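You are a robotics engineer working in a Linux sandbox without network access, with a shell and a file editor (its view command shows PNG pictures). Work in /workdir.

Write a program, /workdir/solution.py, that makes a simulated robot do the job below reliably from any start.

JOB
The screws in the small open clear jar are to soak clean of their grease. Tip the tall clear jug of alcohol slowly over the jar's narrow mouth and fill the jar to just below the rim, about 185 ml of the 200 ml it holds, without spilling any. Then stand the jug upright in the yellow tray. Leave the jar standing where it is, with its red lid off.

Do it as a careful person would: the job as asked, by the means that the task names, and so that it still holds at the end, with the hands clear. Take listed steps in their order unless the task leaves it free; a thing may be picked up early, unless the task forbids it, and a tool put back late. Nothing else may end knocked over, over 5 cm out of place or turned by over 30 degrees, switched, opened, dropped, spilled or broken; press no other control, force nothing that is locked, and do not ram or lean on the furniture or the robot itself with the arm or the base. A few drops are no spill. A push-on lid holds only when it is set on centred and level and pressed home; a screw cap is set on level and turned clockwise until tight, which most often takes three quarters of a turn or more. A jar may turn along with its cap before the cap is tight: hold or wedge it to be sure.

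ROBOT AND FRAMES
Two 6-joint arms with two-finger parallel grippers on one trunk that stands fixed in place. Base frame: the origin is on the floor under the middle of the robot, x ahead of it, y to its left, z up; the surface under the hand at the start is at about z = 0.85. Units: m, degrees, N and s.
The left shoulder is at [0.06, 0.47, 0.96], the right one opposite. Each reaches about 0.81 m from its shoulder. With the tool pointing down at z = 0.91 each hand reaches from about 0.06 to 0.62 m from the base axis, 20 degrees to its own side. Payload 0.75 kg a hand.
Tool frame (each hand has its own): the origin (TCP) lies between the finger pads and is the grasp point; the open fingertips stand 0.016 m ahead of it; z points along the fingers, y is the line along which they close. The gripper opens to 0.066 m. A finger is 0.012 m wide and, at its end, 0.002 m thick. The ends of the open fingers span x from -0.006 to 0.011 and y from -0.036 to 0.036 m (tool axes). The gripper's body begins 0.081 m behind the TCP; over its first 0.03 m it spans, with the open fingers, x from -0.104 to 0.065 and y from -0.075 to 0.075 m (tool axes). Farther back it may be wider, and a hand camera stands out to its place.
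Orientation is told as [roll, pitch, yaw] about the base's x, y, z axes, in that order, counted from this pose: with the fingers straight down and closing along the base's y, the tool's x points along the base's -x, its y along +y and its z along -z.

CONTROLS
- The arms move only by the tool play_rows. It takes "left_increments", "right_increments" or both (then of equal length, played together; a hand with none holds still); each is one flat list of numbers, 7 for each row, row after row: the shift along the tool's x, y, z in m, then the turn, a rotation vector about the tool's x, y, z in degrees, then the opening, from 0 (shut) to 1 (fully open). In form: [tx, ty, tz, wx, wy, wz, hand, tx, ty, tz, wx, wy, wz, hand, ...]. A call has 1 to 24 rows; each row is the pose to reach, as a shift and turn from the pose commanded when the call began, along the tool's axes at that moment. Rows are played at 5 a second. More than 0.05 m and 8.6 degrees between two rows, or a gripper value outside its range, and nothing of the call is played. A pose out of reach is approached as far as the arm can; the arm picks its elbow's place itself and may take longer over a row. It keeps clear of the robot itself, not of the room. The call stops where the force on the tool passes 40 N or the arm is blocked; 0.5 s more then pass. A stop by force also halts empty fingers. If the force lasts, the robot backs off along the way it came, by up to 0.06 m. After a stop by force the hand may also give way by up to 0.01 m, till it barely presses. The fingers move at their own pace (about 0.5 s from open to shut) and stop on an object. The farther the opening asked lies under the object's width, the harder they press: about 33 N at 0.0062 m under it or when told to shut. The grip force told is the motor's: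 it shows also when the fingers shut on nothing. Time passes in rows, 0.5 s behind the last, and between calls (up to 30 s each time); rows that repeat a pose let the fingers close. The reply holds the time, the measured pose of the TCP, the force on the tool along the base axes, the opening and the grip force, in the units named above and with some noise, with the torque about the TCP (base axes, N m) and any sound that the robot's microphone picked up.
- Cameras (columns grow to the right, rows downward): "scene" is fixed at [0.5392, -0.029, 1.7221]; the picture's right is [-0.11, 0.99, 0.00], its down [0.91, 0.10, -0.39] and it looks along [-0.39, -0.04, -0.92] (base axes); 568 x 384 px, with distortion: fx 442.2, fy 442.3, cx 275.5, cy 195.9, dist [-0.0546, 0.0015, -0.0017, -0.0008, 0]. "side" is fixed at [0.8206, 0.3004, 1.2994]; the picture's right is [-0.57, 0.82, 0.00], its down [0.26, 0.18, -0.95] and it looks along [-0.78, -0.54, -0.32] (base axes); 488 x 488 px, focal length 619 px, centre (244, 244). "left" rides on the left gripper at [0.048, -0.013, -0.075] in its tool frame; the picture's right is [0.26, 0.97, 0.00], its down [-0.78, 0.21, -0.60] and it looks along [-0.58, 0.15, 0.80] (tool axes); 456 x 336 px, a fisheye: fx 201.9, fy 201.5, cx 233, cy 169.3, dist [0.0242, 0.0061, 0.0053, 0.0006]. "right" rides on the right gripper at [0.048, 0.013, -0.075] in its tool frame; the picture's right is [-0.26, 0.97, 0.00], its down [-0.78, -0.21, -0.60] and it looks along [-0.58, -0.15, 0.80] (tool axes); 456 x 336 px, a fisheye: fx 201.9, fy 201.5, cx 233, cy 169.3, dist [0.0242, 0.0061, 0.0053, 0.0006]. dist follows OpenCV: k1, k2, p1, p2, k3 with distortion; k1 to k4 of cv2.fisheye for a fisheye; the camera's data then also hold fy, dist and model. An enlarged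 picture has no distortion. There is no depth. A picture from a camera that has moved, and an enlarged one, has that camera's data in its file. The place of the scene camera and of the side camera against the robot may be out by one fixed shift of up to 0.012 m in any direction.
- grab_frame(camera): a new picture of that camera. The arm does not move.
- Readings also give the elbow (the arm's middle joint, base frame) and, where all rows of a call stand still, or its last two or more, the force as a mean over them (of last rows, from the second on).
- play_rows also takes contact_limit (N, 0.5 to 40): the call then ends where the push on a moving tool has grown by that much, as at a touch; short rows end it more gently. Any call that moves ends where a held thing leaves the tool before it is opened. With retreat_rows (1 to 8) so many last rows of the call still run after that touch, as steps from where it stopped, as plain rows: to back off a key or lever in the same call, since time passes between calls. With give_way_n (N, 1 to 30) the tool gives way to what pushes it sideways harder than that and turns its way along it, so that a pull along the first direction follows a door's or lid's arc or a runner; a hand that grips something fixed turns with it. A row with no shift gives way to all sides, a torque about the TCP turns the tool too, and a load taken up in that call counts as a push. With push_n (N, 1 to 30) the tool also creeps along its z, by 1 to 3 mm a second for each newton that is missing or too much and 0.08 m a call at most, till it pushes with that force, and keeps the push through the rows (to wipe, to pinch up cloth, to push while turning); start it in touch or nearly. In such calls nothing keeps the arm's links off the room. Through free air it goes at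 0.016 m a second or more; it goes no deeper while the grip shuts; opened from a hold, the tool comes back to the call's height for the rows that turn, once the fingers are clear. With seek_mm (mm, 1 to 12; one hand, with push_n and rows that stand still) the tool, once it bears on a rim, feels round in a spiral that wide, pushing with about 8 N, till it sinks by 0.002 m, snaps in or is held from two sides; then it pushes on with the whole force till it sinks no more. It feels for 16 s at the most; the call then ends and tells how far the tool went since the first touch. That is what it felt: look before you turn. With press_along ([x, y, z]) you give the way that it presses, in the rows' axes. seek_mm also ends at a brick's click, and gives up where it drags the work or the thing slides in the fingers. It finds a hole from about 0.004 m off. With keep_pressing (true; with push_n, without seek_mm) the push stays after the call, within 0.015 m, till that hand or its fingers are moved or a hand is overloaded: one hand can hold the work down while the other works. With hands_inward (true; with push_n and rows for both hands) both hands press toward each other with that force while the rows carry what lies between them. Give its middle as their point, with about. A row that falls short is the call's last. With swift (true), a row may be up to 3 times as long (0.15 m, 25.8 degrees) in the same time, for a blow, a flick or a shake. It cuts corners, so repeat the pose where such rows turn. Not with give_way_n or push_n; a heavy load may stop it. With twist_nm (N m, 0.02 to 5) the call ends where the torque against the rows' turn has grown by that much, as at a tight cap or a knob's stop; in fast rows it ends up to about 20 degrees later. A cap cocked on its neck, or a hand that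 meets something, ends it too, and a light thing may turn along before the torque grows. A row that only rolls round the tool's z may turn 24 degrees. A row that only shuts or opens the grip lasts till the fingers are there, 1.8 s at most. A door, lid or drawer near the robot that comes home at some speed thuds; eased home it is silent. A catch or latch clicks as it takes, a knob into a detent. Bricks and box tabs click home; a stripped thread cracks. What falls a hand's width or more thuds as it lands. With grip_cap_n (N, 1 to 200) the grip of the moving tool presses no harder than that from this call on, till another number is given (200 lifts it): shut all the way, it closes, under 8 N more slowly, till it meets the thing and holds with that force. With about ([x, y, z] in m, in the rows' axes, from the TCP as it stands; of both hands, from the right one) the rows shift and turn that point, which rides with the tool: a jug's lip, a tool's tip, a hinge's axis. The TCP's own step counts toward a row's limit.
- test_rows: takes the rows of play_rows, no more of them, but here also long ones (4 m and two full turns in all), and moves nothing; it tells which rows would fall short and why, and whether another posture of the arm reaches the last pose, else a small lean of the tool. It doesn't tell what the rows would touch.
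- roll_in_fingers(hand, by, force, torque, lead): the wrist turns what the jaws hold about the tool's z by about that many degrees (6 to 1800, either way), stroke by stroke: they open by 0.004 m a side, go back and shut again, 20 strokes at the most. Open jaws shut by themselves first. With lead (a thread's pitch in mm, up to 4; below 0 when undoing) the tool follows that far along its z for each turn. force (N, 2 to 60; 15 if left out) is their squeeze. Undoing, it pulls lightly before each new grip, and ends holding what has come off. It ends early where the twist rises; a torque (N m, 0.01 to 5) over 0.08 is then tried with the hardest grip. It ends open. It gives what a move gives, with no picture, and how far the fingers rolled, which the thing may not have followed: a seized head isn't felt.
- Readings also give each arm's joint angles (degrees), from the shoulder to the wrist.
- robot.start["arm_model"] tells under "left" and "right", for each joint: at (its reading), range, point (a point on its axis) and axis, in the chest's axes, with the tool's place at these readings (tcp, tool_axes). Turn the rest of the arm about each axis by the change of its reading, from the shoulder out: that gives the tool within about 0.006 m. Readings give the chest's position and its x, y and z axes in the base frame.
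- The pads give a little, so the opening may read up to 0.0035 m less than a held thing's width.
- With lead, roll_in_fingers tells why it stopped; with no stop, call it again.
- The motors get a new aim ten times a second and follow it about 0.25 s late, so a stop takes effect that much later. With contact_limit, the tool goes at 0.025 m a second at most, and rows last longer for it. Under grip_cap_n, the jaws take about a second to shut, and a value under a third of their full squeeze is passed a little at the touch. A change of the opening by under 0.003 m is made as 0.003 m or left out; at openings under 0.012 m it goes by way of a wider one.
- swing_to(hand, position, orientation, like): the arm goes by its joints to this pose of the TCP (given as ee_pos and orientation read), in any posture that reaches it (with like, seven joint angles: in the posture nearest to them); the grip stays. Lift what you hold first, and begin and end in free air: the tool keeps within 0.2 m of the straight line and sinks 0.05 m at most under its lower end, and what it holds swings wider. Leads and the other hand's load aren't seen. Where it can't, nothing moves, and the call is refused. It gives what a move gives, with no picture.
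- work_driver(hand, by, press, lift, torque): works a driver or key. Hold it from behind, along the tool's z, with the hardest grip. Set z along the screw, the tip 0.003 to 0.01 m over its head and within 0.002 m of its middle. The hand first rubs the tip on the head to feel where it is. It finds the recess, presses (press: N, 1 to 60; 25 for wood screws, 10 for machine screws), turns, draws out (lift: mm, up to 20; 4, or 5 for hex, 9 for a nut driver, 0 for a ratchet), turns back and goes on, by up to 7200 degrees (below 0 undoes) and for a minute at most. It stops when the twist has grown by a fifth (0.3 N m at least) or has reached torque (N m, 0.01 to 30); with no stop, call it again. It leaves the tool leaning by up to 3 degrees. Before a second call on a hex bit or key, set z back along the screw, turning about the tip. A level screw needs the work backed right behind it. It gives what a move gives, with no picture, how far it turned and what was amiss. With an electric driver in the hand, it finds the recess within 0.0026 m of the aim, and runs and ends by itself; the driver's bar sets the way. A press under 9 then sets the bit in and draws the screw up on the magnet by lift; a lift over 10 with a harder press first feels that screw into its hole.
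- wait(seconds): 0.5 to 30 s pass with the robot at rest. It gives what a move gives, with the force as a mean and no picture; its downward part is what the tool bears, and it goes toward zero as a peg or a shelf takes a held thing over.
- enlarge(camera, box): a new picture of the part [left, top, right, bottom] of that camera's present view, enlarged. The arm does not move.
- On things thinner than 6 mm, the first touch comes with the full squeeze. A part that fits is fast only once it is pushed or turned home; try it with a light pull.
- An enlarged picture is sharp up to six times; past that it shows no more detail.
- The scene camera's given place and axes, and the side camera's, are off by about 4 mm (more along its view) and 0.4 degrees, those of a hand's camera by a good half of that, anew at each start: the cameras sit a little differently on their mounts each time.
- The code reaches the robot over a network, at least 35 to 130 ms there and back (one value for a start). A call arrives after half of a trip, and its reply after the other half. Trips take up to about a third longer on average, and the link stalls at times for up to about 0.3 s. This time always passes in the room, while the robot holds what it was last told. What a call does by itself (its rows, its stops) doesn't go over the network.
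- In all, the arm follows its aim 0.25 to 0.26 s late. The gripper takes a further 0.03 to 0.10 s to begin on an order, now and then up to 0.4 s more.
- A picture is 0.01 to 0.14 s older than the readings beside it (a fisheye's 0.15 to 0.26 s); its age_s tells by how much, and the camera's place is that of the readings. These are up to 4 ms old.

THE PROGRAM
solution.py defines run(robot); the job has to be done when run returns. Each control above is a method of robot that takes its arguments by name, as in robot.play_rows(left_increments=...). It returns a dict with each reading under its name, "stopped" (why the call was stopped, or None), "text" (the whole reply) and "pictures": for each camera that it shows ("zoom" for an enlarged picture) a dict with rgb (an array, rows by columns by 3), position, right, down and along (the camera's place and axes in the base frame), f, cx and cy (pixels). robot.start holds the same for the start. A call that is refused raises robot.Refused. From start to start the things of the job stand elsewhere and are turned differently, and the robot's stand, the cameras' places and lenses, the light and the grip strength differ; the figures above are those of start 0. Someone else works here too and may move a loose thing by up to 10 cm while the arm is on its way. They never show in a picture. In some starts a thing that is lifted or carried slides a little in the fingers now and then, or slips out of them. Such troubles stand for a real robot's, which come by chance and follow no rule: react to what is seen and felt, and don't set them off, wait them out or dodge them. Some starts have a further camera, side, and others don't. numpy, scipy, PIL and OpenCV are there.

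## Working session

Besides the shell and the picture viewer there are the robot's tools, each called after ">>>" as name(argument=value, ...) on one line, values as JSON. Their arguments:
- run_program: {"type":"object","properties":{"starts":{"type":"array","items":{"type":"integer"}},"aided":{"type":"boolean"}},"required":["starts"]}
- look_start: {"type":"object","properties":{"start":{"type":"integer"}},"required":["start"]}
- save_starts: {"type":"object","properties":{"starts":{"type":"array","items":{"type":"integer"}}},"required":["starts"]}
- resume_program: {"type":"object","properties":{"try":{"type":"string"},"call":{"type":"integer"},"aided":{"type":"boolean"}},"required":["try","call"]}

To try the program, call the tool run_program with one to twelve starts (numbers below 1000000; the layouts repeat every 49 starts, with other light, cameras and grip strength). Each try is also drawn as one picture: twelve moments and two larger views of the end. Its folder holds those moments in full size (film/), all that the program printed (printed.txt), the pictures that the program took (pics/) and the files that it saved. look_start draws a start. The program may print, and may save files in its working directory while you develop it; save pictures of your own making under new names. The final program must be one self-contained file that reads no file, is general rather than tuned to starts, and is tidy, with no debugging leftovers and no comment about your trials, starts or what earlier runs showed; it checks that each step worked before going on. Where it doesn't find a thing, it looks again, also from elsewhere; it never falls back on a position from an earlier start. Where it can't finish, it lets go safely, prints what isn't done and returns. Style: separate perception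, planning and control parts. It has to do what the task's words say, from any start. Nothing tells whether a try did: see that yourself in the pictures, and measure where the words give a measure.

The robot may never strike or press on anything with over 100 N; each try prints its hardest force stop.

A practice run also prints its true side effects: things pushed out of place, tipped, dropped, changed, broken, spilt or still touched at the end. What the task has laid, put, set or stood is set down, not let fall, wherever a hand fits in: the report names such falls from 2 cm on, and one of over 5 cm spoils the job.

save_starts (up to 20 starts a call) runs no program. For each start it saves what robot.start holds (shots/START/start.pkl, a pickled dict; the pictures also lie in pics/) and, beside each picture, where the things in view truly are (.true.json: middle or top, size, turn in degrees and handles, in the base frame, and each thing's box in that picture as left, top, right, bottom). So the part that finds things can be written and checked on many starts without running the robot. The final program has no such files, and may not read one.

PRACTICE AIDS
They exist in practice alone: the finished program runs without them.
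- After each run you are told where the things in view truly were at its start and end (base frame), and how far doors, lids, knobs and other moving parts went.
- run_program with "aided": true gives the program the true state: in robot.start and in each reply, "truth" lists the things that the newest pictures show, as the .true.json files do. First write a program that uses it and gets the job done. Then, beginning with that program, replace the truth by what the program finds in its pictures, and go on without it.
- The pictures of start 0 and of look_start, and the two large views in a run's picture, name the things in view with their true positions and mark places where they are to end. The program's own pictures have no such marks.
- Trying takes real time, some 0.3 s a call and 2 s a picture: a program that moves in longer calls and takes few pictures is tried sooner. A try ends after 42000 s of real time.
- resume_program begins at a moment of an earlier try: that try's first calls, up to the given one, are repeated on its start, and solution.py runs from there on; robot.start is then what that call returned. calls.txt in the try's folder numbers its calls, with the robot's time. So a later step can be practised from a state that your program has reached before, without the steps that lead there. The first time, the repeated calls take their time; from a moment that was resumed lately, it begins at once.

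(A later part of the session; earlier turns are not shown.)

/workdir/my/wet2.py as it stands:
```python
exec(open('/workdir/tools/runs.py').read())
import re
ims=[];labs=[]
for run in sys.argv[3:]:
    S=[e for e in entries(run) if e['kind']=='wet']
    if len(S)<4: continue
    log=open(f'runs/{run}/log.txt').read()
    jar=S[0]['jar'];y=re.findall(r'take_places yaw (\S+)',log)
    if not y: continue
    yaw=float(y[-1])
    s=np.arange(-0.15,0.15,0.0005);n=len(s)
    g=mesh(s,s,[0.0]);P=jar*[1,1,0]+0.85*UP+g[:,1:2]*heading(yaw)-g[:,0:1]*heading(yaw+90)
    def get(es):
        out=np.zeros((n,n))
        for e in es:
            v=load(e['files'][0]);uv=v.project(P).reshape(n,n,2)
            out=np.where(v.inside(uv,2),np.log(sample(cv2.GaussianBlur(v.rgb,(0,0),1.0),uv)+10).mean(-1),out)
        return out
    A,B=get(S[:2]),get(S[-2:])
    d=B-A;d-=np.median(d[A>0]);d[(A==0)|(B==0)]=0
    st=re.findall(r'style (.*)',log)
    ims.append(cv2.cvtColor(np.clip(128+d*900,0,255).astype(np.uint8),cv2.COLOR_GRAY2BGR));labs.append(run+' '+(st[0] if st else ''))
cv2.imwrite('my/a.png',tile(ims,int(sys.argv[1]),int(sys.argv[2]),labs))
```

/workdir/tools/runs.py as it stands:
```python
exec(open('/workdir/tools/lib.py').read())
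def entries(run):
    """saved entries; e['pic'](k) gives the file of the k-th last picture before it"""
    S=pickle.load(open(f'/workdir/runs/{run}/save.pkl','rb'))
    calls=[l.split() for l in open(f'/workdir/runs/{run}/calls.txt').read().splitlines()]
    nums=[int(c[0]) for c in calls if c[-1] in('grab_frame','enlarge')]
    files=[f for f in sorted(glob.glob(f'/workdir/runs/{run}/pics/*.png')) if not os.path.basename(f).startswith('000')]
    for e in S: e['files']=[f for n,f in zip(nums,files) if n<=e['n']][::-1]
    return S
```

```bash
cd /workdir; cat src/j_*.py src/k_*.py exp/dev3.py
```

```text
# ================================================================ control: the pour

WANTED_ML, ENOUGH_ML, FIRST_PORTION_ML = 186.0, 178.0, 115.0
LEVEL_FOUND = 0.1


class Filling:
    """How much the jar holds so far, and whether a camera has confirmed that."""

    def __init__(self):
        self.ml, self.seen = 0.0, True

    def done(self):
        return self.ml >= ENOUGH_ML


class Pour:
    """Tips the jug over the jar while the other hand's camera watches.

    ring is the jar's ring in the pouring arm's frame, seen_ring the same in the watching arm's frame.
    """

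    def __init__(self, carrier, filling):
        self.carrier, self.filling = carrier, filling
        self.arm, self.watcher = carrier.arm, carrier.other
        self.plan = self.wide = self.ring = self.seen_ring = None
        self.failed_yaws = []

    def brim(self):
        return tilt_holding(self.carrier.volume)

    def look_for_jar(self):
        """Takes the jar's new place if the scene camera shows it elsewhere."""
        robot, bench = self.arm.robot, self.carrier.bench
        scene = take_picture(robot, "scene")
        jar = find_jar(scene, lambda point, reach: enlarge(robot, "scene", scene, point, reach))
        if jar is not None and 0.005 < norm(jar - bench.jar) < 0.13:
            bench.jar = jar

    def choose_direction(self):
        """Plans the pour, and once more with the vertical as the arm will read it there."""
        carrier, bench, grip = self.carrier, self.carrier.bench, self.carrier.grip
        jar = bench.jar + carrier.offset
        grip.up = carrier.up_at(pose(TOOL_DOWN, jar))
        for again in (False, True):
            if again:
                grip.up = carrier.up_at(grip.skewed(self.plan.skew).tool(self.plan.stage))
            self.plan = plan_pour(grip, self.watcher.links, jar, self.brim(), bench.clutter.room, LEAST_EASE,
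                                  self.failed_yaws)
            if self.plan is None:
                raise Setback("the jar is out of reach")

    def take_places(self):
        """Brings the jug to its waiting place and the other hand to where it sees the jar."""
        carrier, bench = self.carrier, self.carrier.bench
        carrier.grip = carrier.grip.skewed(self.plan.skew)
        carrier.carry(self.plan.stage)
        self.watcher.swing(self.plan.watch)
        self.wide = self.watcher.look()
        ring, share = fit_ring(self.closer(bench.jar, 0.12), standing(bench.jar), 0.075, 0.03, 0.1)
        if share > 0.3:
            ring, share = fit_ring(self.closer(origin(ring), 0.05), ring, 0.006, 0.015, 0.1)
        if share < JAR_FOUND:
            raise Setback("the jar is not where it stood")
        self.ring = standing(bench.jar + carrier.offset, carrier.grip.up)
        self.seen_ring = facing(ring, self.plan.stage)

    def closer(self, point, reach):
        return enlarge(self.arm.robot, self.watcher.name, self.wide, point, reach)

    def sight_from_side(self, reach):
        """The lip's state in the watching camera, and the way along its line of sight per unit of sideways offset."""
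        jug = self.carrier.jug()
        zoom = self.closer(apply(self.seen_ring, [-0.025, 0, 0.025]), 0.085)
        ring, share = fit_ring(zoom, self.seen_ring)
        if share < 0.35 or norm(origin(ring) - origin(self.seen_ring)) > 0.008:
            raise Setback("the jar has moved")
        guess = self.seen_ring @ inverse(facing(self.ring, jug)) @ jug
        fitted, quality = fit_jug(zoom, guess, 0.004 + reach, 0.0, 0.03 if reach else 0.01)
        seen, expected = lip_state(self.seen_ring, fitted), lip_state(self.ring, jug)
        sight = np.append(apply(inverse(self.seen_ring), zoom.position), 0)
        sight /= sight[1]
        change = seen - expected - (seen - expected)[1] * sight
        if (quality < 0.3 or norm(change[:3]) > 0.006 + reach or abs(change[3]) > 2.5 + 300 * reach or
                abs(seen[1] - expected[1]) > 0.015 + reach):
            return None
        if reach:
            self.seen_ring = facing(self.seen_ring, fitted)
        return seen, sight

    def offset_from_hand(self, view, seen, sight):
        """The lip's sideways offset at which the pouring hand's camera shows the far part of the ring."""
        offsets = np.arange(-0.025, 0.025, 0.0005)
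        ring = ring_for(seen - seen[1] * sight, self.carrier.jug(), axis_of(self.ring))
        points, tangents = ring_curve(ring)
        scale = view.pixels_per_metre(origin(ring))
        scores = placed_scores(view, points - offsets[:, None, None] * (ring[:3, :3] @ sight[:3]), tangents,
                               ring_evidence(view, scale, 0.001 * scale))
        return offsets[scores.argmax()] if scores.max() > 0.14 else None

    def offset_from_above(self, seen):
        """The lip's sideways offset in the scene camera, against where that last saw the jar."""
        bench, jug = self.carrier.bench, self.carrier.jug()
        ring = facing(standing(bench.jar), jug)
        guess = ring @ inverse(ring_for(seen, jug, axis_of(self.ring))) @ jug
        zoom = enlarge(self.arm.robot, "scene", bench.overview, origin(guess) - 0.05 * axis_of(guess), 0.09)
        fitted, quality = fit_jug(zoom, guess, 0.01, 0.0, 0.04)
        lip = zoom.at_height(lip_of(fitted, UP), bench.jar[2] + seen[2])
        ahead, beside, _ = apply(inverse(facing(ring, fitted)), lip)
        return beside if quality > 0.2 and abs(ahead - seen[0]) < 0.007 else None

    def measure(self, reach=0.0):
        """Updates the ring's pose from the cameras; tells whether they show it and agree.

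        With a reach, the ring is searched that far off, and three cameras vote on the sideways offset; the
        watching one, which looks along that way, counts least.
        """
        view = self.carrier.check_hold()
        jug, found, agreed = self.carrier.jug(), self.sight_from_side(reach), False
        if found:
            (seen, sight), expected = found, lip_state(self.ring, jug)
            beside, agreed = expected[1], True
            if reach:
                votes = [vote for vote in (self.offset_from_hand(view, seen, sight), self.offset_from_above(seen))
                         if vote is not None]
                beside = np.median([seen[1], *votes, *votes])
                support = sum(abs(vote - beside) < 0.005 for vote in votes) + (abs(seen[1] - beside) < 0.010)
                agreed = support > (0 if reach > 0.01 else 1)
            change = seen + (beside - seen[1]) * sight - expected
            trust = [1, 1, 1, 0.7] if reach > 0.01 else [0.8, 0.6, 0.8, 0.5 if reach else 0.2]
            self.ring = ring_for(expected + trust * change, jug, axis_of(self.ring))
        return agreed

    def line_up(self):
        """Brings the lip down over the mouth at a tilt just short of pouring."""
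        yaw, brim = self.plan.yaw, self.brim()
        self.carrier.carry(approach_pose(self.ring, yaw, brim))
        agreed = self.measure(0.02) or self.measure(0.02)
        for short, raised in LINE_UP:
            if agreed:
                jug = pouring_pose(self.ring, yaw, brim - short, brim, raised)
                self.arm.move(self.carrier.grip.tool(jug), 0.02, 4.0)
                agreed = self.measure(0.004) or self.measure(0.004)
        if not agreed:
            raise Setback("the cameras do not agree that the lip is over the jar")

    def tilts(self, tools):
        return angle_between(axis_of(self.ring), axis_of(np.asarray(tools) @ self.carrier.grip.held))

    def take_stock(self, amount, doubt):
        """Books an amount as poured, and puts that right by the level that the watching camera shows."""
        self.carrier.volume -= amount
        self.filling.ml += amount
        views = []
        for _ in range(4):
            views.append(self.closer(apply(self.seen_ring, -0.015 * UP), 0.055))
            time.sleep(0.08)
        ml, clearness = jar_content(views, self.seen_ring, self.filling.ml, doubt)
        self.filling.seen = clearness > LEVEL_FOUND
        if self.filling.seen:
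            self.filling.ml = ml

    def portion(self, wanted):
        """Pours in one steady move that ends with the flow cut off, reads the level and returns the tool's poses."""
        carrier, start = self.carrier, self.arm.pose
        tools = carrier.grip.tool(plan_portion(self.ring, self.plan.yaw, carrier.volume, self.tilts(start), wanted))
        if self.arm.links.ease(tools).min() < -2:
            raise Setback("the pour is out of reach")
        try:
            self.arm.follow(tools)
        except Setback:
            amount = max(carrier.volume - jug_holds(self.tilts(self.arm.pose)), 0.0)
            if carrier.holding():
                self.stop_flow()
            self.take_stock(amount, 40.0)
            raise
        self.take_stock(poured(carrier.volume, self.tilts([start, *tools])), 12.0)
        return [start, *tools]

    def stop_flow(self):
        """Tips the jug back about its lip from wherever it is, rising so that its wall stays clear of the jar."""
        up, jug = axis_of(self.ring), self.carrier.jug()
        lip, back = lip_of(jug, up), turn(np.cross(axis_of(jug), up), CUT_OFF_TILT * CUT_OFF)
        self.arm.follow(pose(back, lip - back @ lip + np.outer(0.01 * CUT_OFF, up)) @ self.arm.pose)

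    def fill(self):
        """Pours the greater part, then what the level shows to be missing.

        The jug may give in the fingers as it tips, so what is left in it is reckoned from how it sits afterwards.
        """
        for _ in range(4):
            goal = FIRST_PORTION_ML if self.filling.ml < FIRST_PORTION_ML - 40 else WANTED_ML
            volume = self.carrier.volume
            tools = self.portion(goal - self.filling.ml)
            if self.filling.done():
                return
            lined_up = self.measure() or self.measure(0.008)
            self.carrier.volume = volume - poured(volume, self.tilts(tools))
            if not lined_up:
                raise Setback("the lip is no longer seen over the jar")
        raise Setback("the level in the jar does not rise")

    def withdraw(self):
        """Raises the jug off the jar and sends the watching hand away."""
        if self.carrier.holding() and self.ring is not None:
            self.arm.recover()
            self.carrier.track()
            self.carrier.carry(self.plan.stage, checked=False)
        self.watcher.park()

    def run(self):
        """Fills the jar; where the cameras fail to guide the lip, it tries from another direction."""
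        while not self.filling.done():
            self.look_for_jar()
            self.ring = None
            self.choose_direction()
            try:
                self.take_places()
                self.line_up()
                self.fill()
            except Setback as setback:
                self.failed_yaws.append(self.plan.yaw)
                if isinstance(setback, Slip) or not self.carrier.holding() or len(self.failed_yaws) > 2:
                    raise
                print("Pouring from another direction, because", setback)
            finally:
                self.withdraw()
# ================================================================ control: the job

MOST_LEGS, MOST_SETBACKS = 14, 7


class Job:
    def __init__(self, robot):
        self.robot = robot
        self.arms = {name: Arm(robot, name) for name in ("left", "right")}
        self.filling, self.in_tray = Filling(), False
        self.brim, self.hints, self.failures, self.carrier = tilt_holding(290.0), [], Counter(), None

    def done(self):
        return self.filling.done() and self.in_tray

    def step(self):
        """Looks over the bench and, unless the job is done, takes the jug one leg further."""
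        arms = list(self.arms.values())
        bench = survey(self.robot, arms, self.hints)
        self.in_tray = bench.in_tray(bench.jug, -0.008)
        if self.done():
            return
        leg = plan_leg([arm.links for arm in arms], bench, self.brim, self.filling.done(), self.failures)
        if leg is None:
            raise Setback("no hand reaches far enough")
        other = next(arm for arm in arms if arm.name != leg.name)
        self.carrier, self.in_tray = Carrier(self.arms[leg.name], other, bench), False
        self.travel(leg, self.carrier)

    def travel(self, leg, carrier):
        """Picks the jug up, pours if the leg says so, and stands it; what fails is noted for the next plan."""
        part = "take"
        try:
            carrier.pick_up(leg.lean)
            self.brim = tilt_holding(carrier.volume)
            if leg.pours:
                part = "pour"
                Pour(carrier, self.filling).run()
                part = "take"
            self.hints = [carrier.set_down(carrier.to_tray() if leg.to_tray else carrier.to_spot(leg.spot_costs))]
        except Setback as setback:
            self.failures[part, leg.name, leg.lean] += not isinstance(setback, Slip)
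            raise

    def free_hands(self):
        """Stands a jug that is still held on the bench and draws the fingers out; tells whether that worked."""
        carrier = self.carrier
        for _ in range(3):
            try:
                if carrier and carrier.holding():
                    carrier.other.park()
                    carrier.arm.recover()
                    carrier.track()
                    carrier.rise()
                    self.hints = [carrier.set_down(carrier.to_spot(checked=False))]
                elif carrier and carrier.round_wall:
                    self.hints = [origin(carrier.jug()) * [1, 1, 0] + (TABLE_Z + JUG_HEIGHT) * UP]
                    carrier.let_go()
                for arm in self.arms.values():
                    arm.park()
                return True
            except Setback as setback:
                print("The hands are not yet free, because", setback)
        return False

    def report(self):
        amount = f"about {self.filling.ml:.0f} ml" + ("" if self.filling.seen else " (reckoned, not seen)")
        if self.done():
            print(f"Done: the jar holds {amount} and the jug stands in the tray.")
        if not self.filling.done():
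            print(f"Not done: the jar is not full, it holds {amount}.")
        if not self.in_tray:
            print("Not done: the jug is not seen standing in the tray.")


def run(robot):
    job, setbacks = Job(robot), 0
    for _ in range(MOST_LEGS):
        try:
            job.step()
        except Setback as setback:
            print("A step failed, because", setback)
            setbacks += 1
            if not job.free_hands() or setbacks == MOST_SETBACKS:
                break
        if job.done():
            break
    else:
        job.free_hands()
    job.report()
# ---- dev instrumentation
import time as _time, pickle as _pickle, os as _os, traceback as _tb
np.set_printoptions(precision=4,suppress=True,linewidth=200)
try: START=int(_os.getcwd().split('start')[-1])
except Exception: START=-1
_log=open('log.txt','w');_T=[0.0,0]
def log(*a):
    print('%5.1f #%d'%tuple(_T),*a,file=_log);_log.flush()
def mm(v): return np.round(np.asarray(v)*1000,1)
def st(s): return '[%5.1f %5.1f %5.1f %5.1f]'%(s[0]*1e3,s[1]*1e3,s[2]*1e3-15.5,s[3])
class Logged:
    def __init__(s,robot): s._r=robot;s.start=robot.start;s.Refused=robot.Refused;s.t0=_time.time();s.last=robot.start
    def __getattr__(s,k):
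        def call(**kw):
            r=getattr(s._r,k)(**kw);_T[1]+=1;s.last=r
            if r.get('t'): _T[0]=r['t']
            return r
        return call
def thing(r,name):
    for t in r.get('truth',[]):
        if t['name']==name: return t
def wrap(owner,name,after):
    f=owner[name] if isinstance(owner,dict) else getattr(owner,name)
    def g(*a,**k):
        t=_time.process_time()
        try: r=f(*a,**k)
        except Setback as e:
            log(name,'SETBACK',e);raise
        x=after(r,*a)
        if x is not None: log(name,x,'(%.2fs)'%(_time.process_time()-t))
        return r
    if isinstance(owner,dict): owner[name]=g
    else: setattr(owner,name,g)
G=globals();SAVE=[]
def keep(kind,**k):
    SAVE.append(dict(kind=kind,t=_T[0],n=_T[1],**k))
def dump(): _pickle.dump(SAVE,open('save.pkl','wb'))
def _wet(b,robot):
    for dx in (-0.07,0.07): enlarge(robot,'scene',b.overview,b.jar*[1,1,0]+[dx,0,0.85],0.085);keep('wet',jar=b.jar)
    dump();return ''
wrap(G,'survey',lambda b,*a:_wet(b,a[0])+f'jug {mm(b.jug)} jar {mm(b.jar)} tray {mm(origin(b.tray))}')
wrap(G,'plan_leg',lambda l,*a:l and f'{l.name} lean {l.lean} pours {l.pours} tray {l.to_tray} cost {l.cost:.1f}')
wrap(G,'fit_jug',lambda r,v,g,*a:(keep('fit_jug',guess=g,fit=r[0],q=r[1]),None if not v.fisheye else f'{mm(origin(r[0])-origin(g))} lean {angle_between(axis_of(r[0]),axis_of(g)):.1f} q {r[1]:.2f}')[1])
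wrap(G,'jug_surface',lambda r,v,j:(keep('surface',jug=j,r=r),f'{mm(r[0])} V {jug_volume(r[0]):.0f} score {r[1]:.2f}')[1])
wrap(G,'search_held_jug',lambda r,v,g,*a:f'{mm(origin(r[0])-origin(g))} q {r[1]:.2f}')
wrap(G,'find_tray',lambda r,v,*a:f'{mm(origin(r[0]))} share {r[1]:.2f} ')
wrap(Carrier,'track',lambda r,c:(keep('track',jug=c.jug(),tool=c.arm.pose),f'centre {mm(origin(c.grip.held))} axis {np.round(axis_of(c.grip.held),3)} depth {mm(c.grip.depth())} q {c.quality:.2f} gap {c.arm.gap} tilt {angle_between(axis_of(c.jug()),c.grip.up):.1f} '+str((thing(c.arm.robot.last,"alcohol jug") or {}).get("tilt","")))[1])
wrap(Carrier,'reach_for',lambda r,c,*a:f'offset {mm(c.offset)} up {c.grip.up} V {c.volume:.0f}')
wrap(Carrier,'set_down',lambda r,c,j:f'at {mm(r)} vs plan {mm(r+c.offset-origin(j))}')
wrap(Carrier,'let_go',lambda r,c:'')
wrap(Arm,'follow',lambda r,a,p,*k:f'{a.name} n {len(p)} err {mm(origin(a.pose)-origin(p[-1]))} {separation(a.pose,p[-1])[1]:.1f} ease {a.links.ease(np.array(p)).min():.0f} z {a.pose[2,3]:.4f} F {norm(a.robot.last[a.name+"_contact_force"]):.0f}')
wrap(Pour,'take_places',lambda r,p:f'yaw {p.plan.yaw} skew {p.plan.skew} brim {p.brim():.1f} seen {mm(origin(p.seen_ring)-p.carrier.bench.jar)} {axis_of(p.seen_ring)} eye {wrapped(azimuth(p.wide.position-origin(p.seen_ring))-p.plan.yaw):.0f} {norm(p.wide.position-origin(p.seen_ring)):.2f}')
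_M={}
def _side(r,p,reach):
    _M.clear();_M['exp']=lip_state(p.ring,p.carrier.jug());_M['obs']=r and r[0]
    keep('side',ring=p.seen_ring,exp=_M['exp'],obs=_M['obs'])
wrap(Pour,'sight_from_side',_side)
wrap(Pour,'offset_from_hand',lambda r,*a:_M.update(hand=r))
wrap(Pour,'offset_from_above',lambda r,*a:_M.update(above=r))
def _m(r,p,*a):
    jug=p.carrier.jug();s=lip_state(p.ring,jug)
    keep('measure',ring=p.seen_ring,state=s,jug=jug,myring=p.ring,**_M)
    sl=np.radians(90-s[3])-JUG_TAPER;c=(s[2]-RING_TO_MOUTH-(JAR_NECK_R+s[0])*np.tan(sl))*np.cos(sl)
    votes=' '.join(f'{k} '+('-' if _M[k] is None else '%.1f'%(_M[k]*1e3)) for k in('hand','above') if k in _M)
    return f'{int(r)} exp {st(_M["exp"])} obs {"-" if _M["obs"] is None else st(_M["obs"])} -> {st(s)} gap {c*1e3:.1f} {votes}'
wrap(Pour,'measure',_m)
def _pp(r,ring,yaw,volume,start,wanted):
    t=angle_between(axis_of(ring),axis_of(r));keep('portion',volume=volume,start=start,wanted=wanted,tilts=t,amount=wanted)
    return f'V {volume:.0f} brim {tilt_holding(volume):.1f} start {start:.1f} peak {t.max():.1f} rows {len(t)} amount {wanted:.0f}'
wrap(G,'plan_portion',_pp)
wrap(G,'jar_content',lambda r,views,ring,exp,doubt:(keep('level',ring=ring,expected=exp,result=r,count=len(views)),dump(),f'expected {exp:.0f} seen {r[0]:.0f} level {np.interp(r[0],JAR_VOLUMES,LEVELS)*1e3:.1f} clear {r[1]:.2f}')[2])
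wrap(G,'newly_yellow',lambda r,*a:'%.5f'%r)
def _withdraw(p):
    if p.carrier.holding() and p.ring is not None:
        p.arm.recover();p.carrier.track();log('tilt after %.1f'%p.tilts(p.arm.pose))
        p.carrier.carry(p.plan.stage,checked=False)
        p.closer(apply(p.seen_ring,-0.015*UP),0.055);keep('calm',ring=p.seen_ring)
    p.watcher.park()
Pour.withdraw=_withdraw
_play=Arm.play
def _p(a,c):
    q0=a.links.joints(a.pose);c0=a.links.joints(a.command);_play(a,c)
    SAVE.append(dict(kind='play',t=_T[0],n=_T[1],name=a.name,q0=q0,c0=c0,c=a.links.joints(np.array(c)),q=a.links.joints(a.pose),gap=a.gap,read=a.robot.last[a.name+'_joint angles'],force=a.robot.last[a.name+'_contact_force']))
Arm.play=_p
# top-up test
_portion=Pour.portion
def _short(p,wanted):
    if START in (5,54) and 60<p.filling.ml<150: wanted-=13
    return _portion(p,wanted)
Pour.portion=_short
_run=run
def run(robot):
    robot=Logged(robot)
    try: _run(robot)
    except Exception:
        log(_tb.format_exc());print(_tb.format_exc()[-600:])
    keep('end');dump();log('end real %.0f'%(_time.time()-robot.t0))
```

```bash
cd /workdir; for s in 24 38 25 1 21 14 30 37 16 11 5; do echo "== $s"; grep -E "plan_portion|jar_content|reach_for|tilt after|plan_leg|SETBACK" runs/015_start$s/log.txt | cut -c1-170; done
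```

```text
== 24
  8.6 #7 plan_leg right lean 20 pours True tray True cost 3.6 (0.93s)
 18.1 #11 reach_for offset [-9.2 -3.1  2.7] up [-0.0221  0.0539  0.9983] V 318 (0.36s)
 48.9 #47 plan_portion V 318 brim 49.0 start 45.0 peak 64.5 rows 24 amount 115 (0.00s)
 54.8 #52 jar_content expected 93 seen 95 level -31.5 clear 0.32 (0.06s)
 54.8 #54 plan_portion V 207 brim 60.8 start 55.4 peak 75.0 rows 23 amount 91 (0.00s)
 61.3 #59 jar_content expected 186 seen 191 level 10.0 clear 0.39 (0.06s)
 61.3 #60 tilt after 64.5
== 38
  8.8 #7 plan_leg right lean 20 pours False tray False cost 4.9 (0.91s)
 17.9 #11 reach_for offset [  6.7 -20.3  -3.8] up [0.0848 0.012  0.9963] V 320 (0.32s)
 52.4 #42 plan_leg left lean 30 pours False tray False cost 2.7 (0.86s)
 64.3 #47 reach_for offset [  1.9 -13.9   3.5] up [0.0286 0.0679 0.9973] V 314 (0.35s)
103.6 #82 plan_leg left lean 0 pours True tray True cost 0.4 (0.94s)
111.1 #86 reach_for offset [  2.3 -18.8  -3.9] up [0.0125 0.077  0.997 ] V 312 (0.35s)
143.7 #120 plan_portion V 312 brim 49.8 start 46.1 peak 65.4 rows 24 amount 115 (0.00s)
149.6 #125 jar_content expected 97 seen 100 level -30.0 clear 0.18 (0.07s)
149.6 #127 plan_portion V 215 brim 60.1 start 54.5 peak 73.7 rows 23 amount 86 (0.00s)
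156.3 #132 jar_content expected 186 seen 190 level 9.5 clear 0.34 (0.06s)
156.3 #133 tilt after 62.4
== 25
  8.6 #7 plan_leg right lean 10 pours True tray True cost 2.5 (0.84s)
 17.9 #11 reach_for offset [-1.3  7.7  4.6] up [-0.0522 -0.011   0.9986] V 270 (0.30s)
 44.9 #44 plan_portion V 270 brim 54.7 start 51.4 peak 70.5 rows 24 amount 115 (0.00s)
 50.8 #49 jar_content expected 109 seen 129 level -20.0 clear 0.43 (0.07s)
 50.8 #51 plan_portion V 157 brim 65.5 start 59.9 peak 76.5 rows 19 amount 57 (0.00s)
 56.3 #56 jar_content expected 186 seen 195 level 12.5 clear 0.53 (0.07s)
 56.3 #57 tilt after 66.2
== 1
  9.2 #7 plan_leg right lean 20 pours True tray True cost 3.6 (0.69s)
 17.5 #11 reach_for offset [-2.1  9.6  2.3] up [-0.0213 -0.0242  0.9995] V 239 (0.38s)
 47.0 #45 plan_portion V 239 brim 57.8 start 54.4 peak 73.6 rows 24 amount 115 (0.00s)
 52.9 #50 jar_content expected 109 seen 116 level -24.5 clear 0.32 (0.08s)
 52.9 #52 plan_portion V 130 brim 68.2 start 62.7 peak 81.1 rows 22 amount 70 (0.00s)
 58.9 #57 jar_content expected 186 seen 192 level 10.5 clear 0.32 (0.07s)
 58.9 #58 tilt after 70.9
== 21
  8.4 #7 plan_leg right lean 20 pours True tray True cost 3.0 (0.79s)
 17.4 #11 reach_for offset [-14.1  -6.6   2.6] up [-0.0326  0.0097  0.9994] V 258 (0.33s)
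 46.9 #45 plan_portion V 258 brim 55.9 start 53.0 peak 71.9 rows 24 amount 115 (0.00s)
 52.8 #50 jar_content expected 112 seen 109 level -27.0 clear 0.35 (0.06s)
 52.8 #52 plan_portion V 146 brim 66.6 start 60.8 peak 80.1 rows 23 amount 77 (0.00s)
 59.4 #57 jar_content expected 186 seen 185 level 6.5 clear 0.30 (0.06s)
 59.4 #58 tilt after 69.2
== 14
  8.5 #7 plan_leg right lean 20 pours False tray False cost 4.7 (0.86s)
 16.3 #11 reach_for offset [-9.7  6.8  3.9] up [ 0.0164 -0.0473  0.9987] V 240 (0.30s)
 50.1 #42 plan_leg left lean 30 pours False tray False cost 2.7 (0.85s)
 61.5 #47 reach_for offset [-1.   0.9 -4.5] up [-0.0413 -0.057   0.9975] V 243 (0.35s)
 95.6 #81 plan_leg left lean 0 pours True tray True cost 0.4 (0.82s)
103.0 #85 reach_for offset [6.2 6.4 0.6] up [-0.0337 -0.0595  0.9977] V 234 (0.34s)
132.7 #117 plan_portion V 234 brim 58.3 start 54.3 peak 73.8 rows 24 amount 115 (0.00s)
138.4 #122 jar_content expected 106 seen 115 level -25.0 clear 0.23 (0.06s)
138.4 #124 plan_portion V 130 brim 68.2 start 62.7 peak 81.2 rows 22 amount 71 (0.00s)
144.6 #129 jar_content expected 186 seen 186 level 7.0 clear 0.25 (0.06s)
144.6 #130 tilt after 70.8
== 30
  5.0 #7 plan_leg right lean 20 pours True tray True cost 3.0 (0.75s)
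 14.5 #11 reach_for offset [  5.7 -11.5  -4.5] up [0.0288 0.0282 0.9992] V 258 (0.31s)
 46.4 #43 plan_portion V 258 brim 55.9 start 52.5 peak 71.7 rows 24 amount 115 (0.00s)
 52.3 #48 jar_content expected 109 seen 98 level -30.5 clear 0.38 (0.07s)
 52.3 #50 plan_portion V 152 brim 66.0 start 60.5 peak 80.6 rows 24 amount 88 (0.00s)
 58.9 #55 jar_content expected 186 seen 185 level 6.5 clear 0.44 (0.07s)
 58.9 #56 tilt after 69.4
== 37
  8.0 #7 plan_leg right lean 10 pours False tray False cost 5.0 (0.84s)
 17.8 #11 reach_for offset [-10.8   5.3   6.2] up [-0.0256  0.0009  0.9997] V 257 (0.33s)
 56.4 #44 plan_leg left lean 30 pours False tray False cost 3.0 (0.82s)
 68.3 #49 reach_for offset [-13.5  10.5  -2.7] up [ 0.0249 -0.0444  0.9987] V 257 (0.38s)
105.2 #85 plan_leg left lean 0 pours True tray True cost 0.7 (0.86s)
113.1 #89 reach_for offset [-9.4  7.   7.1] up [-0.0039 -0.0522  0.9986] V 250 (0.34s)
145.5 #121 plan_portion V 250 brim 56.7 start 52.8 peak 72.2 rows 24 amount 115 (0.00s)
151.6 #126 jar_content expected 107 seen 106 level -28.0 clear 0.37 (0.06s)
151.6 #128 plan_portion V 146 brim 66.6 start 61.0 peak 80.4 rows 23 amount 80 (0.00s)
158.2 #133 jar_content expected 186 seen 184 level 5.5 clear 0.36 (0.06s)
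158.2 #134 tilt after 68.9
== 16
  8.6 #7 plan_leg right lean 10 pours True tray True cost 1.6 (0.98s)
 18.5 #11 reach_for offset [0.1 9.9 2.6] up [-0.0229  0.0148  0.9996] V 282 (0.30s)
 47.2 #43 plan_portion V 282 brim 53.4 start 50.1 peak 69.2 rows 24 amount 115 (0.00s)
 53.2 #48 jar_content expected 107 seen 103 level -29.0 clear 0.50 (0.05s)
 53.2 #50 plan_portion V 174 brim 63.9 start 58.4 peak 77.6 rows 23 amount 83 (0.00s)
 59.8 #55 jar_content expected 186 seen 189 level 9.0 clear 0.50 (0.07s)
 59.8 #56 tilt after 67.1
104.4 #87 plan_leg right lean 0 pours False tray True cost 0.1 (0.55s)
113.4 #91 reach_for offset [ 2.7 11.2  2.2] up [-0.0302  0.0012  0.9995] V 80 (0.39s)
== 11
  8.1 #7 plan_leg right lean 20 pours True tray True cost 4.0 (0.87s)
 17.8 #11 reach_for offset [ 20.2 -10.8   1.7] up [-0.0268  0.0534  0.9982] V 298 (0.32s)
 47.3 #44 plan_leg right lean 0 pours False tray False cost 4.4 (0.90s)
 58.5 #49 reach_for offset [14.5 -8.6 -1.3] up [-0.0105  0.0395  0.9992] V 295 (0.35s)
 92.6 #81 plan_leg left lean 20 pours True tray True cost 2.7 (0.88s)
103.8 #86 reach_for offset [ 11.8 -12.2   2.4] up [0.003  0.0152 0.9999] V 296 (0.38s)
132.9 #118 plan_portion V 296 brim 51.7 start 48.6 peak 67.6 rows 24 amount 115 (0.00s)
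138.5 #123 jar_content expected 104 seen 91 level -33.0 clear 0.40 (0.07s)
138.5 #125 plan_portion V 190 brim 62.3 start 56.8 peak 77.1 rows 24 amount 95 (0.00s)
144.7 #130 jar_content expected 185 seen 189 level 8.5 clear 0.48 (0.06s)
144.7 #131 tilt after 66.1
== 5
  4.3 #7 plan_leg left lean 0 pours True tray True cost 0.3 (1.05s)
 14.1 #11 reach_for offset [6.4 3.8 3.8] up [-0.0122 -0.0153  0.9998] V 269 (0.31s)
 48.3 #46 plan_portion V 269 brim 54.8 start 51.4 peak 70.6 rows 24 amount 115 (0.00s)
 54.0 #51 jar_content expected 108 seen 116 level -24.5 clear 0.24 (0.07s)
 54.0 #53 plan_portion V 163 brim 64.9 start 59.2 peak 75.9 rows 19 amount 57 (0.00s)
 59.3 #58 jar_content expected 173 seen 174 level -0.5 clear 0.28 (0.06s)
 59.3 #60 plan_portion V 107 brim 70.6 start 65.2 peak 76.2 rows 13 amount 12 (0.00s)
 63.4 #65 jar_content expected 187 seen 186 level 7.0 clear 0.36 (0.07s)
 63.4 #66 tilt after 65.1
```

```bash
cd /workdir; ls runs/015_start24; python my/wet2.py 4 400 $(cd runs; ls -d 015_*); cat my/z2.py
```

```text
calls.txt
film
film.png
log.txt
pics
printed.txt
save.pkl
solution.py
import re,glob,numpy as np
for f in sorted(glob.glob('runs/01[12]_start*/log.txt')):
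    L=open(f).read().splitlines();d=[];o=[];tr=None;ml=None;V=[];pk=None;eye=''
    for l in L:
        if ' track ' in l:
            m=re.search(r'tilt (\S+) (\d+) ',l);tr=float(m[2]) if m else None
        if ' measure 1' in l and tr:
            n=[list(map(float,x.split())) for x in re.findall(r'\[([^\]]*)\]',l)];d.append(tr-n[2][3]);o.append(tr-n[1][3])
        if 'jar_content' in l and ml is None: ml=re.findall(r'(?:expected|seen) (\d+)',l)
        if 'reach_for' in l and ml is None: V0=V[-2:]
        if 'jug_surface' in l: V.append(re.search(r'V (\d+) score (\S+)',l).groups())
        if 'take_places yaw' in l: eye=' '.join(re.findall(r'skew \S+ ',l))+l[l.index('eye'):l.rindex('(')]
        if 'plan_portion' in l and pk is None: pk=re.search(r'V (\d+)',l)[1]
    if d and ml: print(f[5:-8].ljust(13),'truth-bel %5.1f truth-obs %5.1f'%(np.mean(d),np.mean(o)),'ml',int(ml[1])-int(ml[0]),'V',pk,V0,eye)
```

View /workdir/my/a.png

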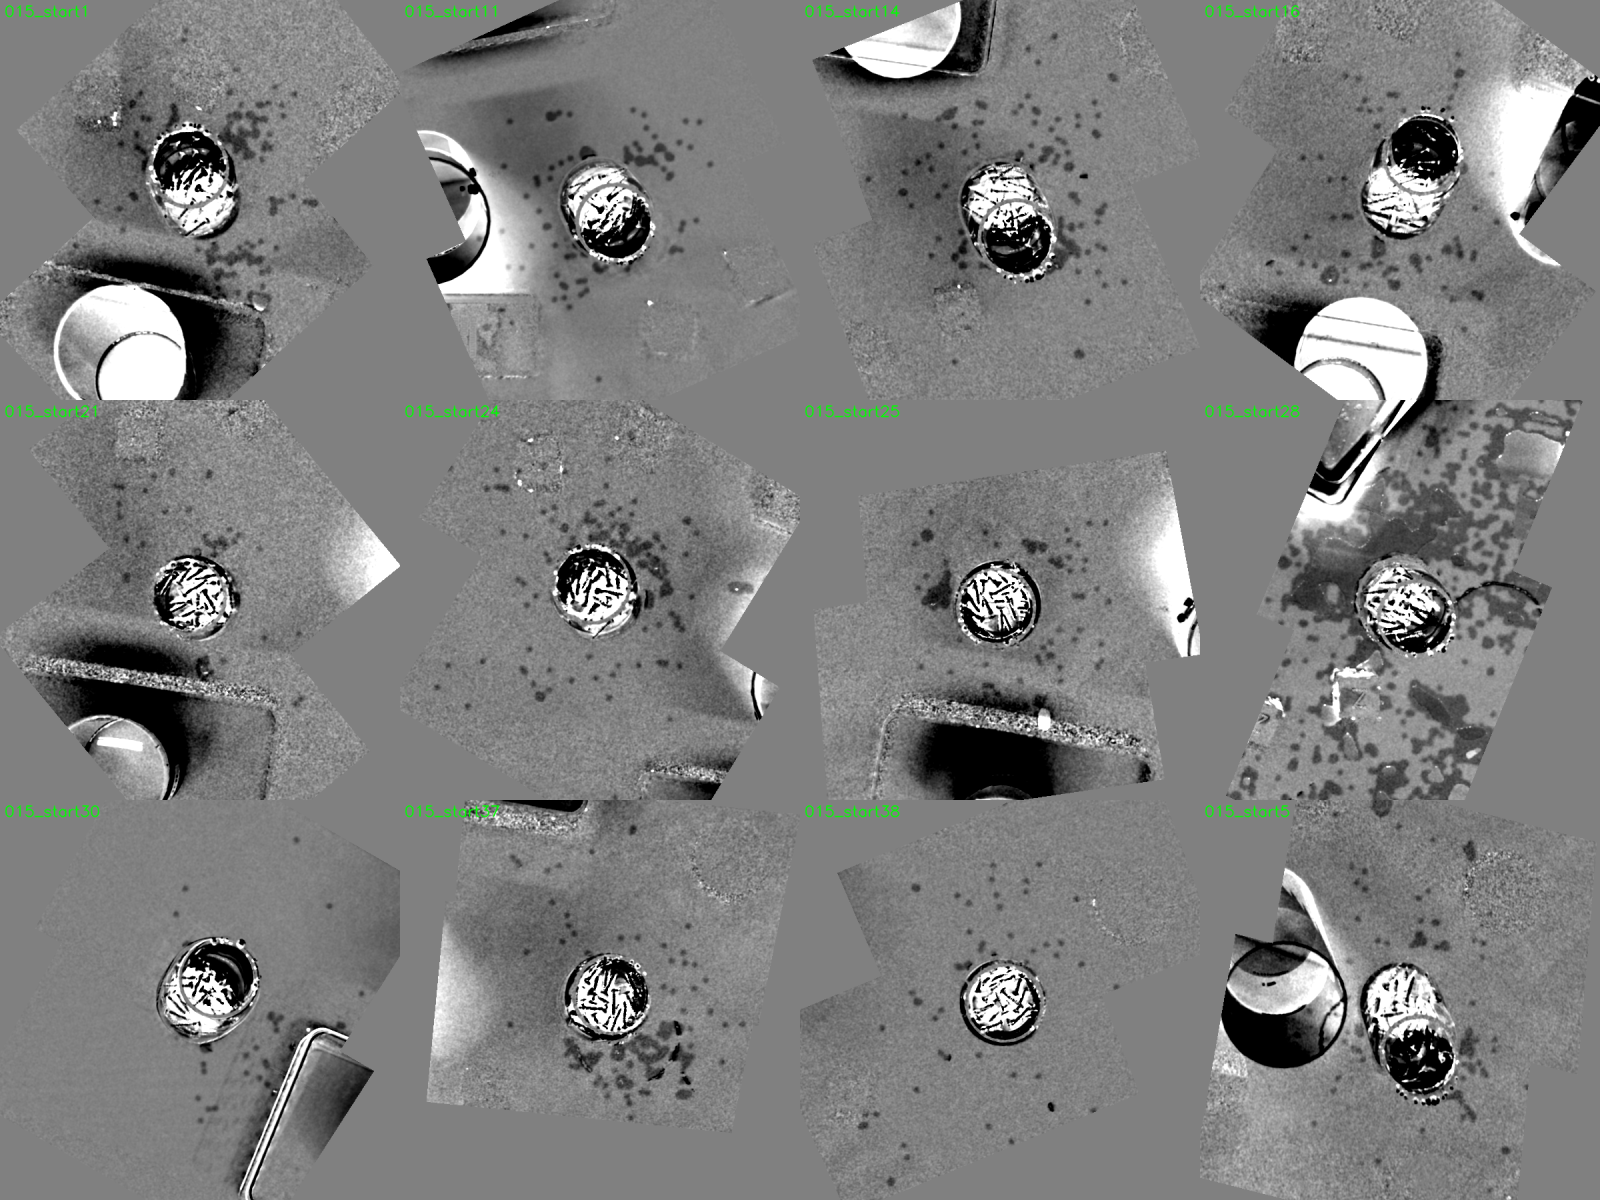

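```bash
cd /workdir; ls runs | sed 's/_.*//' | sort | uniq -c | tr '\n' ' '; echo; grep -l . runs/*/printed.txt | while read f; do x=$(grep -v "^Done" $f | cut -c1-110 | head -3 | tr '\n' '|'); [ -n "$x" ] && echo "$f: $x"; done | grep -E "^runs/0(09|1)" | cut -c1-330
```

```text
      1 003       1 004       1 005       2 006       6 007       4 008       8 009      12 010      12 011      12 012       1 013       1 014      12 015 
runs/009_start0/printed.txt: Starting again, because the two cameras do not agree that the lip is over the jar|Starting again, because the two cameras do not agree that the lip is over the jar|Starting again, because the two cameras do not agree that the lip is over the jar|
runs/009_start12/printed.txt: Starting again, because the jug has slid in the fingers|
runs/009_start2/printed.txt: Starting again, because the jug has slid in the fingers|Starting again, because the jug has slid in the fingers|Starting again, because the jug has slid in the fingers|
runs/009_start25/printed.txt: Starting again, because the jug is not where it stood|Starting again, because the jug is not where it stood|Starting again, because the jug is not where it stood|
runs/009_start3/printed.txt: Starting again, because the jug is not where it stood|Starting again, because the jug has slid in the fingers|Starting again, because the two cameras do not agree that the lip is over the jar|
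runs/009_start9/printed.txt: Starting again, because the two cameras do not agree that the lip is over the jar|Starting again, because the two cameras do not agree that the lip is over the jar|Starting again, because the two cameras do not agree that the lip is over the jar|
runs/010_start102/printed.txt: Starting again, because the right arm was stopped (stopped in row 6 (right hand): the held thing left the tool|the measured one)||
runs/010_start4/printed.txt: Starting again, because the jug has slid in the fingers|
runs/010_start494/printed.txt: Starting again, because the jug has slid in the fingers|Starting again, because the jug has slid in the fingers|
runs/011_start2/printed.txt: Pouring from another direction, because the right arm was stopped (stopped in row 12 (right hand): the force o|A step failed, because the right arm was stopped (stopped in row 3 (right hand): the force on the tool passed |The hands are not yet free, because the right arm was stopped (stopped in row 1
runs/012_start24/printed.txt: Pouring from another direction, because the right arm was stopped (stopped in row 5 (right hand): the force on|A step failed, because the right arm was stopped (stopped in row 4 (right hand): the force on the tool passed |The hands are not yet free, because the right arm was stopped (stopped in row 
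runs/012_start38/printed.txt: A step failed, because the jug has slid too far in the fingers|Pouring from another direction, because the jar is not where it stood|Pouring from another direction, because the jar is not where it stood|
runs/012_start4/printed.txt: A step failed, because the jug has slid too far in the fingers|A step failed, because the jug has slid too far in the fingers|Pouring from another direction, because the cameras do not agree that the lip is over the jar|
runs/012_start7/printed.txt: A step failed, because the left arm was stopped (stopped in row 4 (left hand): the force on the tool passed it|A step failed, because the jug has slid too far in the fingers|
runs/013_start24/printed.txt: [52.85   60.4551 25.0902 14.4539 50.2122 19.4104] [0.4547 0.1144 0.9958]|the right arm was stopped (stopped in row 8 (right hand): the force on the tool passed its limit at 40 N (the |the right arm was stopped (stopped in row 4 (right hand): the force on the tool passed its limit at 40 N (the |
runs/014_start24/printed.txt: [52.85   60.4551 25.0902 14.4539 50.2122 19.4104] [0.4547 0.1144 0.9958]|start q [60.5 25.1 50.2] c [60.5 25.1 50.2] F [-18.4, -24.6, -10.7] 33|(-1, 0, 0) q [60.5 24.3 50.9] c [59.5 25.1 50.2] F [-5.4, -7.6, -7.6] 12|
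runs/015_start11/printed.txt: A step failed, because the jar is out of reach|
runs/015_start16/printed.txt: A step failed, because the tray is not where it stood|
runs/015_start28/printed.txt: A step failed, because the left arm was stopped (stopped in row 6 (left hand): the held thing left the tool; t|A step failed, because the jug is not where it stood|Pouring from another direction, because the cameras do not agree that the lip is over the jar|
```

```bash
cd /workdir; head -75 runs/015_start28/log.txt | cut -c1-200
```

```text
  4.2 #1 follow left n 18 err [ 2.   2.6 -0.1] 1.0 ease 14 z 1.1501 F 12 (0.01s)
  9.0 #2 follow right n 21 err [ 1.5 -3.2 -0.1] 1.2 ease -4 z 1.1501 F 14 (0.01s)
  9.0 #5 find_tray [317.5  49.8 879.7] share 1.00  (0.32s)
  9.0 #7 survey jug [ 397.7 -169.5  970. ] jar [475.6 183.  917. ] tray [317.5  49.8 879.7] (1.08s)
  9.0 #7 plan_leg right lean 20 pours False tray False cost 4.3 (0.77s)
 15.3 #8 follow right n 17 err [-7.7  4.  -0. ] 0.6 ease 15 z 1.0248 F 5 (0.01s)
 15.3 #9 fit_jug [  3.3 -13.1   1.2] lean 0.6 q 0.59 (0.19s)
 15.3 #9 jug_surface 53.0 V 279 score 0.59 (0.01s)
 17.4 #10 follow right n 6 err [-3.7  3.   1.2] 0.5 ease 49 z 0.9981 F 16 (0.00s)
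 17.4 #11 fit_jug [ 0.8  1.2 -0.9] lean 0.3 q 0.67 (0.08s)
 17.4 #11 jug_surface 53.0 V 279 score 0.51 (0.01s)
 17.4 #11 reach_for offset [  4.1 -11.9   0.3] up [-0.0086  0.0127  0.9999] V 283 (0.31s)
 20.0 #12 follow right n 9 err [0.7 0.6 0.7] 0.5 ease 39 z 0.9424 F 7 (0.01s)
 20.0 #13 fit_jug [-0.8  0.9 -1. ] lean 0.1 q 0.58 (0.06s)
 22.9 #16 search_held_jug [-1.2  0.8  2.9] q 0.56 (0.12s)
 22.9 #16 track centre [ -0.1 -39.  -29.1] axis [-0.34 -0.03 -0.94] depth 28.6 q 0.56 gap 0.0051 tilt 0.8 1 (0.14s)
 24.8 #17 follow right n 5 err [-1.7 -1.5 -3.9] 1.2 ease 39 z 0.9598 F 13 (0.01s)
 24.8 #18 track centre [ -1.  -39.6 -28.4] axis [-0.315 -0.027 -0.949] depth 28.3 q 0.54 gap 0.0043 tilt 1.0 1 (0.03s)
 25.9 #19 follow right n 2 err [ 0.4 -0.9 -0.9] 0.3 ease 44 z 0.9633 F 13 (0.00s)
 25.9 #20 track centre [ -1.1 -39.5 -28.3] axis [-0.315 -0.027 -0.949] depth 28.2 q 0.54 gap 0.0043 tilt 0.7 1 (0.02s)
 25.9 #21 track centre [ -1.1 -39.6 -28.3] axis [-0.316 -0.027 -0.949] depth 28.2 q 0.53 gap 0.0043 tilt 0.7 1 (0.03s)
 29.2 #22 follow right n 11 err [-1.9  0.7 -0.7] 0.4 ease 32 z 0.9634 F 28 (0.01s)
 29.2 #23 track centre [ -1.  -39.6 -28.5] axis [-0.315 -0.024 -0.949] depth 28.3 q 0.53 gap 0.0043 tilt 0.5 0 (0.03s)
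 30.4 #24 follow right n 2 err [ 1.7 -0.1  0.9] 0.4 ease 32 z 0.9584 F 7 (0.00s)
 30.4 #25 track centre [ -0.9 -39.6 -28.5] axis [-0.316 -0.024 -0.949] depth 28.3 q 0.54 gap 0.0043 tilt 0.4 1 (0.03s)
 31.7 #26 follow right n 3 err [ 1.1 -1.   0.7] 0.1 ease 33 z 0.9541 F 4 (0.00s)
 32.9 #27 follow right n 3 err [0.8 0.3 0.7] 0.4 ease 34 z 0.9491 F 8 (0.00s)
 34.1 #28 follow right n 3 err [ 0.9 -0.   1.3] 0.2 ease 35 z 0.9447 F 7 (0.00s)
 35.3 #29 follow right n 3 err [-0.2  0.3  1.9] 0.3 ease 36 z 0.9403 F 6 (0.00s)
 36.5 #30 follow right n 3 err [0.5 1.2 7.1] 0.3 ease 37 z 0.9405 F 18 (0.00s)
 42.6 #33 follow right n 9 err [ 0.1 -0.7  7. ] 0.5 ease 23 z 1.0018 F 11 (0.01s)
 44.4 #34 follow right n 6 err [ 1.  -0.6  0.8] 0.7 ease 22 z 1.0708 F 10 (0.01s)
 44.4 #34 let_go  (0.02s)
 44.4 #34 set_down at [441.2 -27.5 969.3] vs plan [ 1.2  2.5 -0.7] (0.07s)
 49.8 #35 follow right n 24 err [ 4.1 -3.5 -1.5] 1.0 ease 14 z 1.1487 F 14 (0.01s)
 49.8 #38 find_tray [317.6  49.8 879.4] share 1.00  (0.31s)
 49.8 #40 survey jug [441.3 -26.4 970. ] jar [475.6 183.  917. ] tray [317.6  49.8 879.4] (1.11s)
 49.8 #40 plan_leg left lean 30 pours False tray False cost 2.6 (0.77s)
 55.3 #41 follow left n 13 err [-5.4 -5.6  1.4] 0.6 ease 15 z 1.1296 F 16 (0.01s)
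 58.5 #42 follow left n 13 err [-5.7 -0.8  1.2] 0.1 ease 28 z 1.0601 F 20 (0.01s)
 58.5 #43 fit_jug [ -5.9 -22.7  23.9] lean 6.6 q 0.70 (0.20s)
 58.5 #43 jug_surface 52.0 V 284 score 0.58 (0.01s)
 61.0 #44 follow left n 8 err [0.2 0.  0.4] 0.5 ease 15 z 1.0218 F 23 (0.01s)
 61.0 #45 fit_jug [ 7.1  7.6 -5.6] lean 0.7 q 0.67 (0.08s)
 61.0 #45 jug_surface 52.0 V 284 score 0.60 (0.01s)
 61.0 #45 reach_for offset [  1.2 -15.1  18.2] up [-0.0168  0.1106  0.9937] V 288 (0.34s)
 63.8 #46 follow left n 10 err [-1.2 -0.8  0.9] 0.4 ease 14 z 0.9655 F 6 (0.01s)
 63.8 #47 fit_jug [ 1.7  7.1 -2.4] lean 0.5 q 0.55 (0.07s)
 65.0 #48 follow left n 2 err [-1.  -0.2  0.8] 0.5 ease 28 z 0.9629 F 25 (0.00s)
 65.0 #49 fit_jug [-0.5  2.3  3.2] lean 0.2 q 0.52 (0.07s)
 66.1 #50 follow left n 2 err [-1.6 -0.5  0.2] 0.3 ease 31 z 0.9654 F 9 (0.00s)
 66.1 #51 fit_jug [-0.3 -0.9 -0.5] lean 0.0 q 0.58 (0.07s)
 69.1 #54 search_held_jug [-3.8 -2.1 -2. ] q 0.51 (0.13s)
 69.1 #54 track centre [ -1.9  39.2 -21.4] axis [-0.481  0.014 -0.877] depth 20.3 q 0.51 gap 0.0051 tilt 1.5 2 (0.16s)
 71.0 #55 follow left n 5 err [ 2.6  2.7 -7.6] 1.3 ease 25 z 0.9864 F 11 (0.01s)
 71.0 #56 track centre [ -1.7  39.3 -21.1] axis [-0.469  0.024 -0.883] depth 20.4 q 0.52 gap 0.005 tilt 0.8 1 (0.03s)
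 72.1 #57 follow left n 2 err [ 1.8  1.7 -0.5] 0.6 ease 23 z 0.9938 F 11 (0.00s)
 72.1 #58 track centre [ -1.7  39.4 -21. ] axis [-0.468  0.025 -0.884] depth 20.3 q 0.53 gap 0.005 tilt 0.6 1 (0.03s)
 72.1 #59 track centre [ -1.7  39.4 -21. ] axis [-0.468  0.025 -0.884] depth 20.3 q 0.53 gap 0.005 tilt 0.6 1 (0.03s)
 75.0 #60 follow SETBACK the left arm was stopped (stopped in row 6 (left hand): the held thing left the tool; the commanded pose is now the measured one)
 77.2 #61 follow left n 8 err [-0.2 -0.1  8.5] 1.5 ease 32 z 1.0793 F 8 (0.19s)
 78.8 #62 follow left n 5 err [0.4 0.2 1.7] 0.4 ease 33 z 1.1426 F 8 (0.11s)
 78.8 #62 let_go  (0.31s)
 84.2 #63 follow left n 24 err [ 2.3  1.9 -2.1] 1.4 ease 14 z 1.1481 F 13 (0.50s)
 84.2 #66 find_tray [298.2  58.5 880.8] share 0.99  (0.31s)
 84.2 #68 survey jug [409.3 -38.  970. ] jar [475.5 182.9 917. ] tray [298.2  58.5 880.8] (1.27s)
 84.2 #68 plan_leg left lean 30 pours False tray False cost 3.3 (0.86s)
 90.0 #69 follow left n 14 err [-3.2 -8.4  2.6] 0.7 ease 15 z 1.1255 F 14 (0.40s)
 93.4 #70 follow left n 14 err [-3.1 -2.2  1.8] 0.7 ease 34 z 1.0586 F 21 (0.24s)
 93.4 #71 fit_jug [47.5 -8.9 -9.3] lean 4.1 q 0.40 (0.21s)
 93.4 #71 reach_for SETBACK the jug is not where it stood
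 97.1 #72 follow left n 14 err [ 0.   2.3 -0.6] 0.4 ease 33 z 1.1253 F 17 (0.14s)
100.5 #73 follow left n 14 err [ 0.8  1.8 -2.6] 0.9 ease 14 z 1.1476 F 12 (0.13s)
100.5 #76 find_tray [289.3  65.3 881.5] share 0.99  (0.35s)
100.5 #78 survey jug [349.6 -60.2 970. ] jar [475.6 183.  917. ] tray [289.3  65.3 881.5] (1.32s)
```

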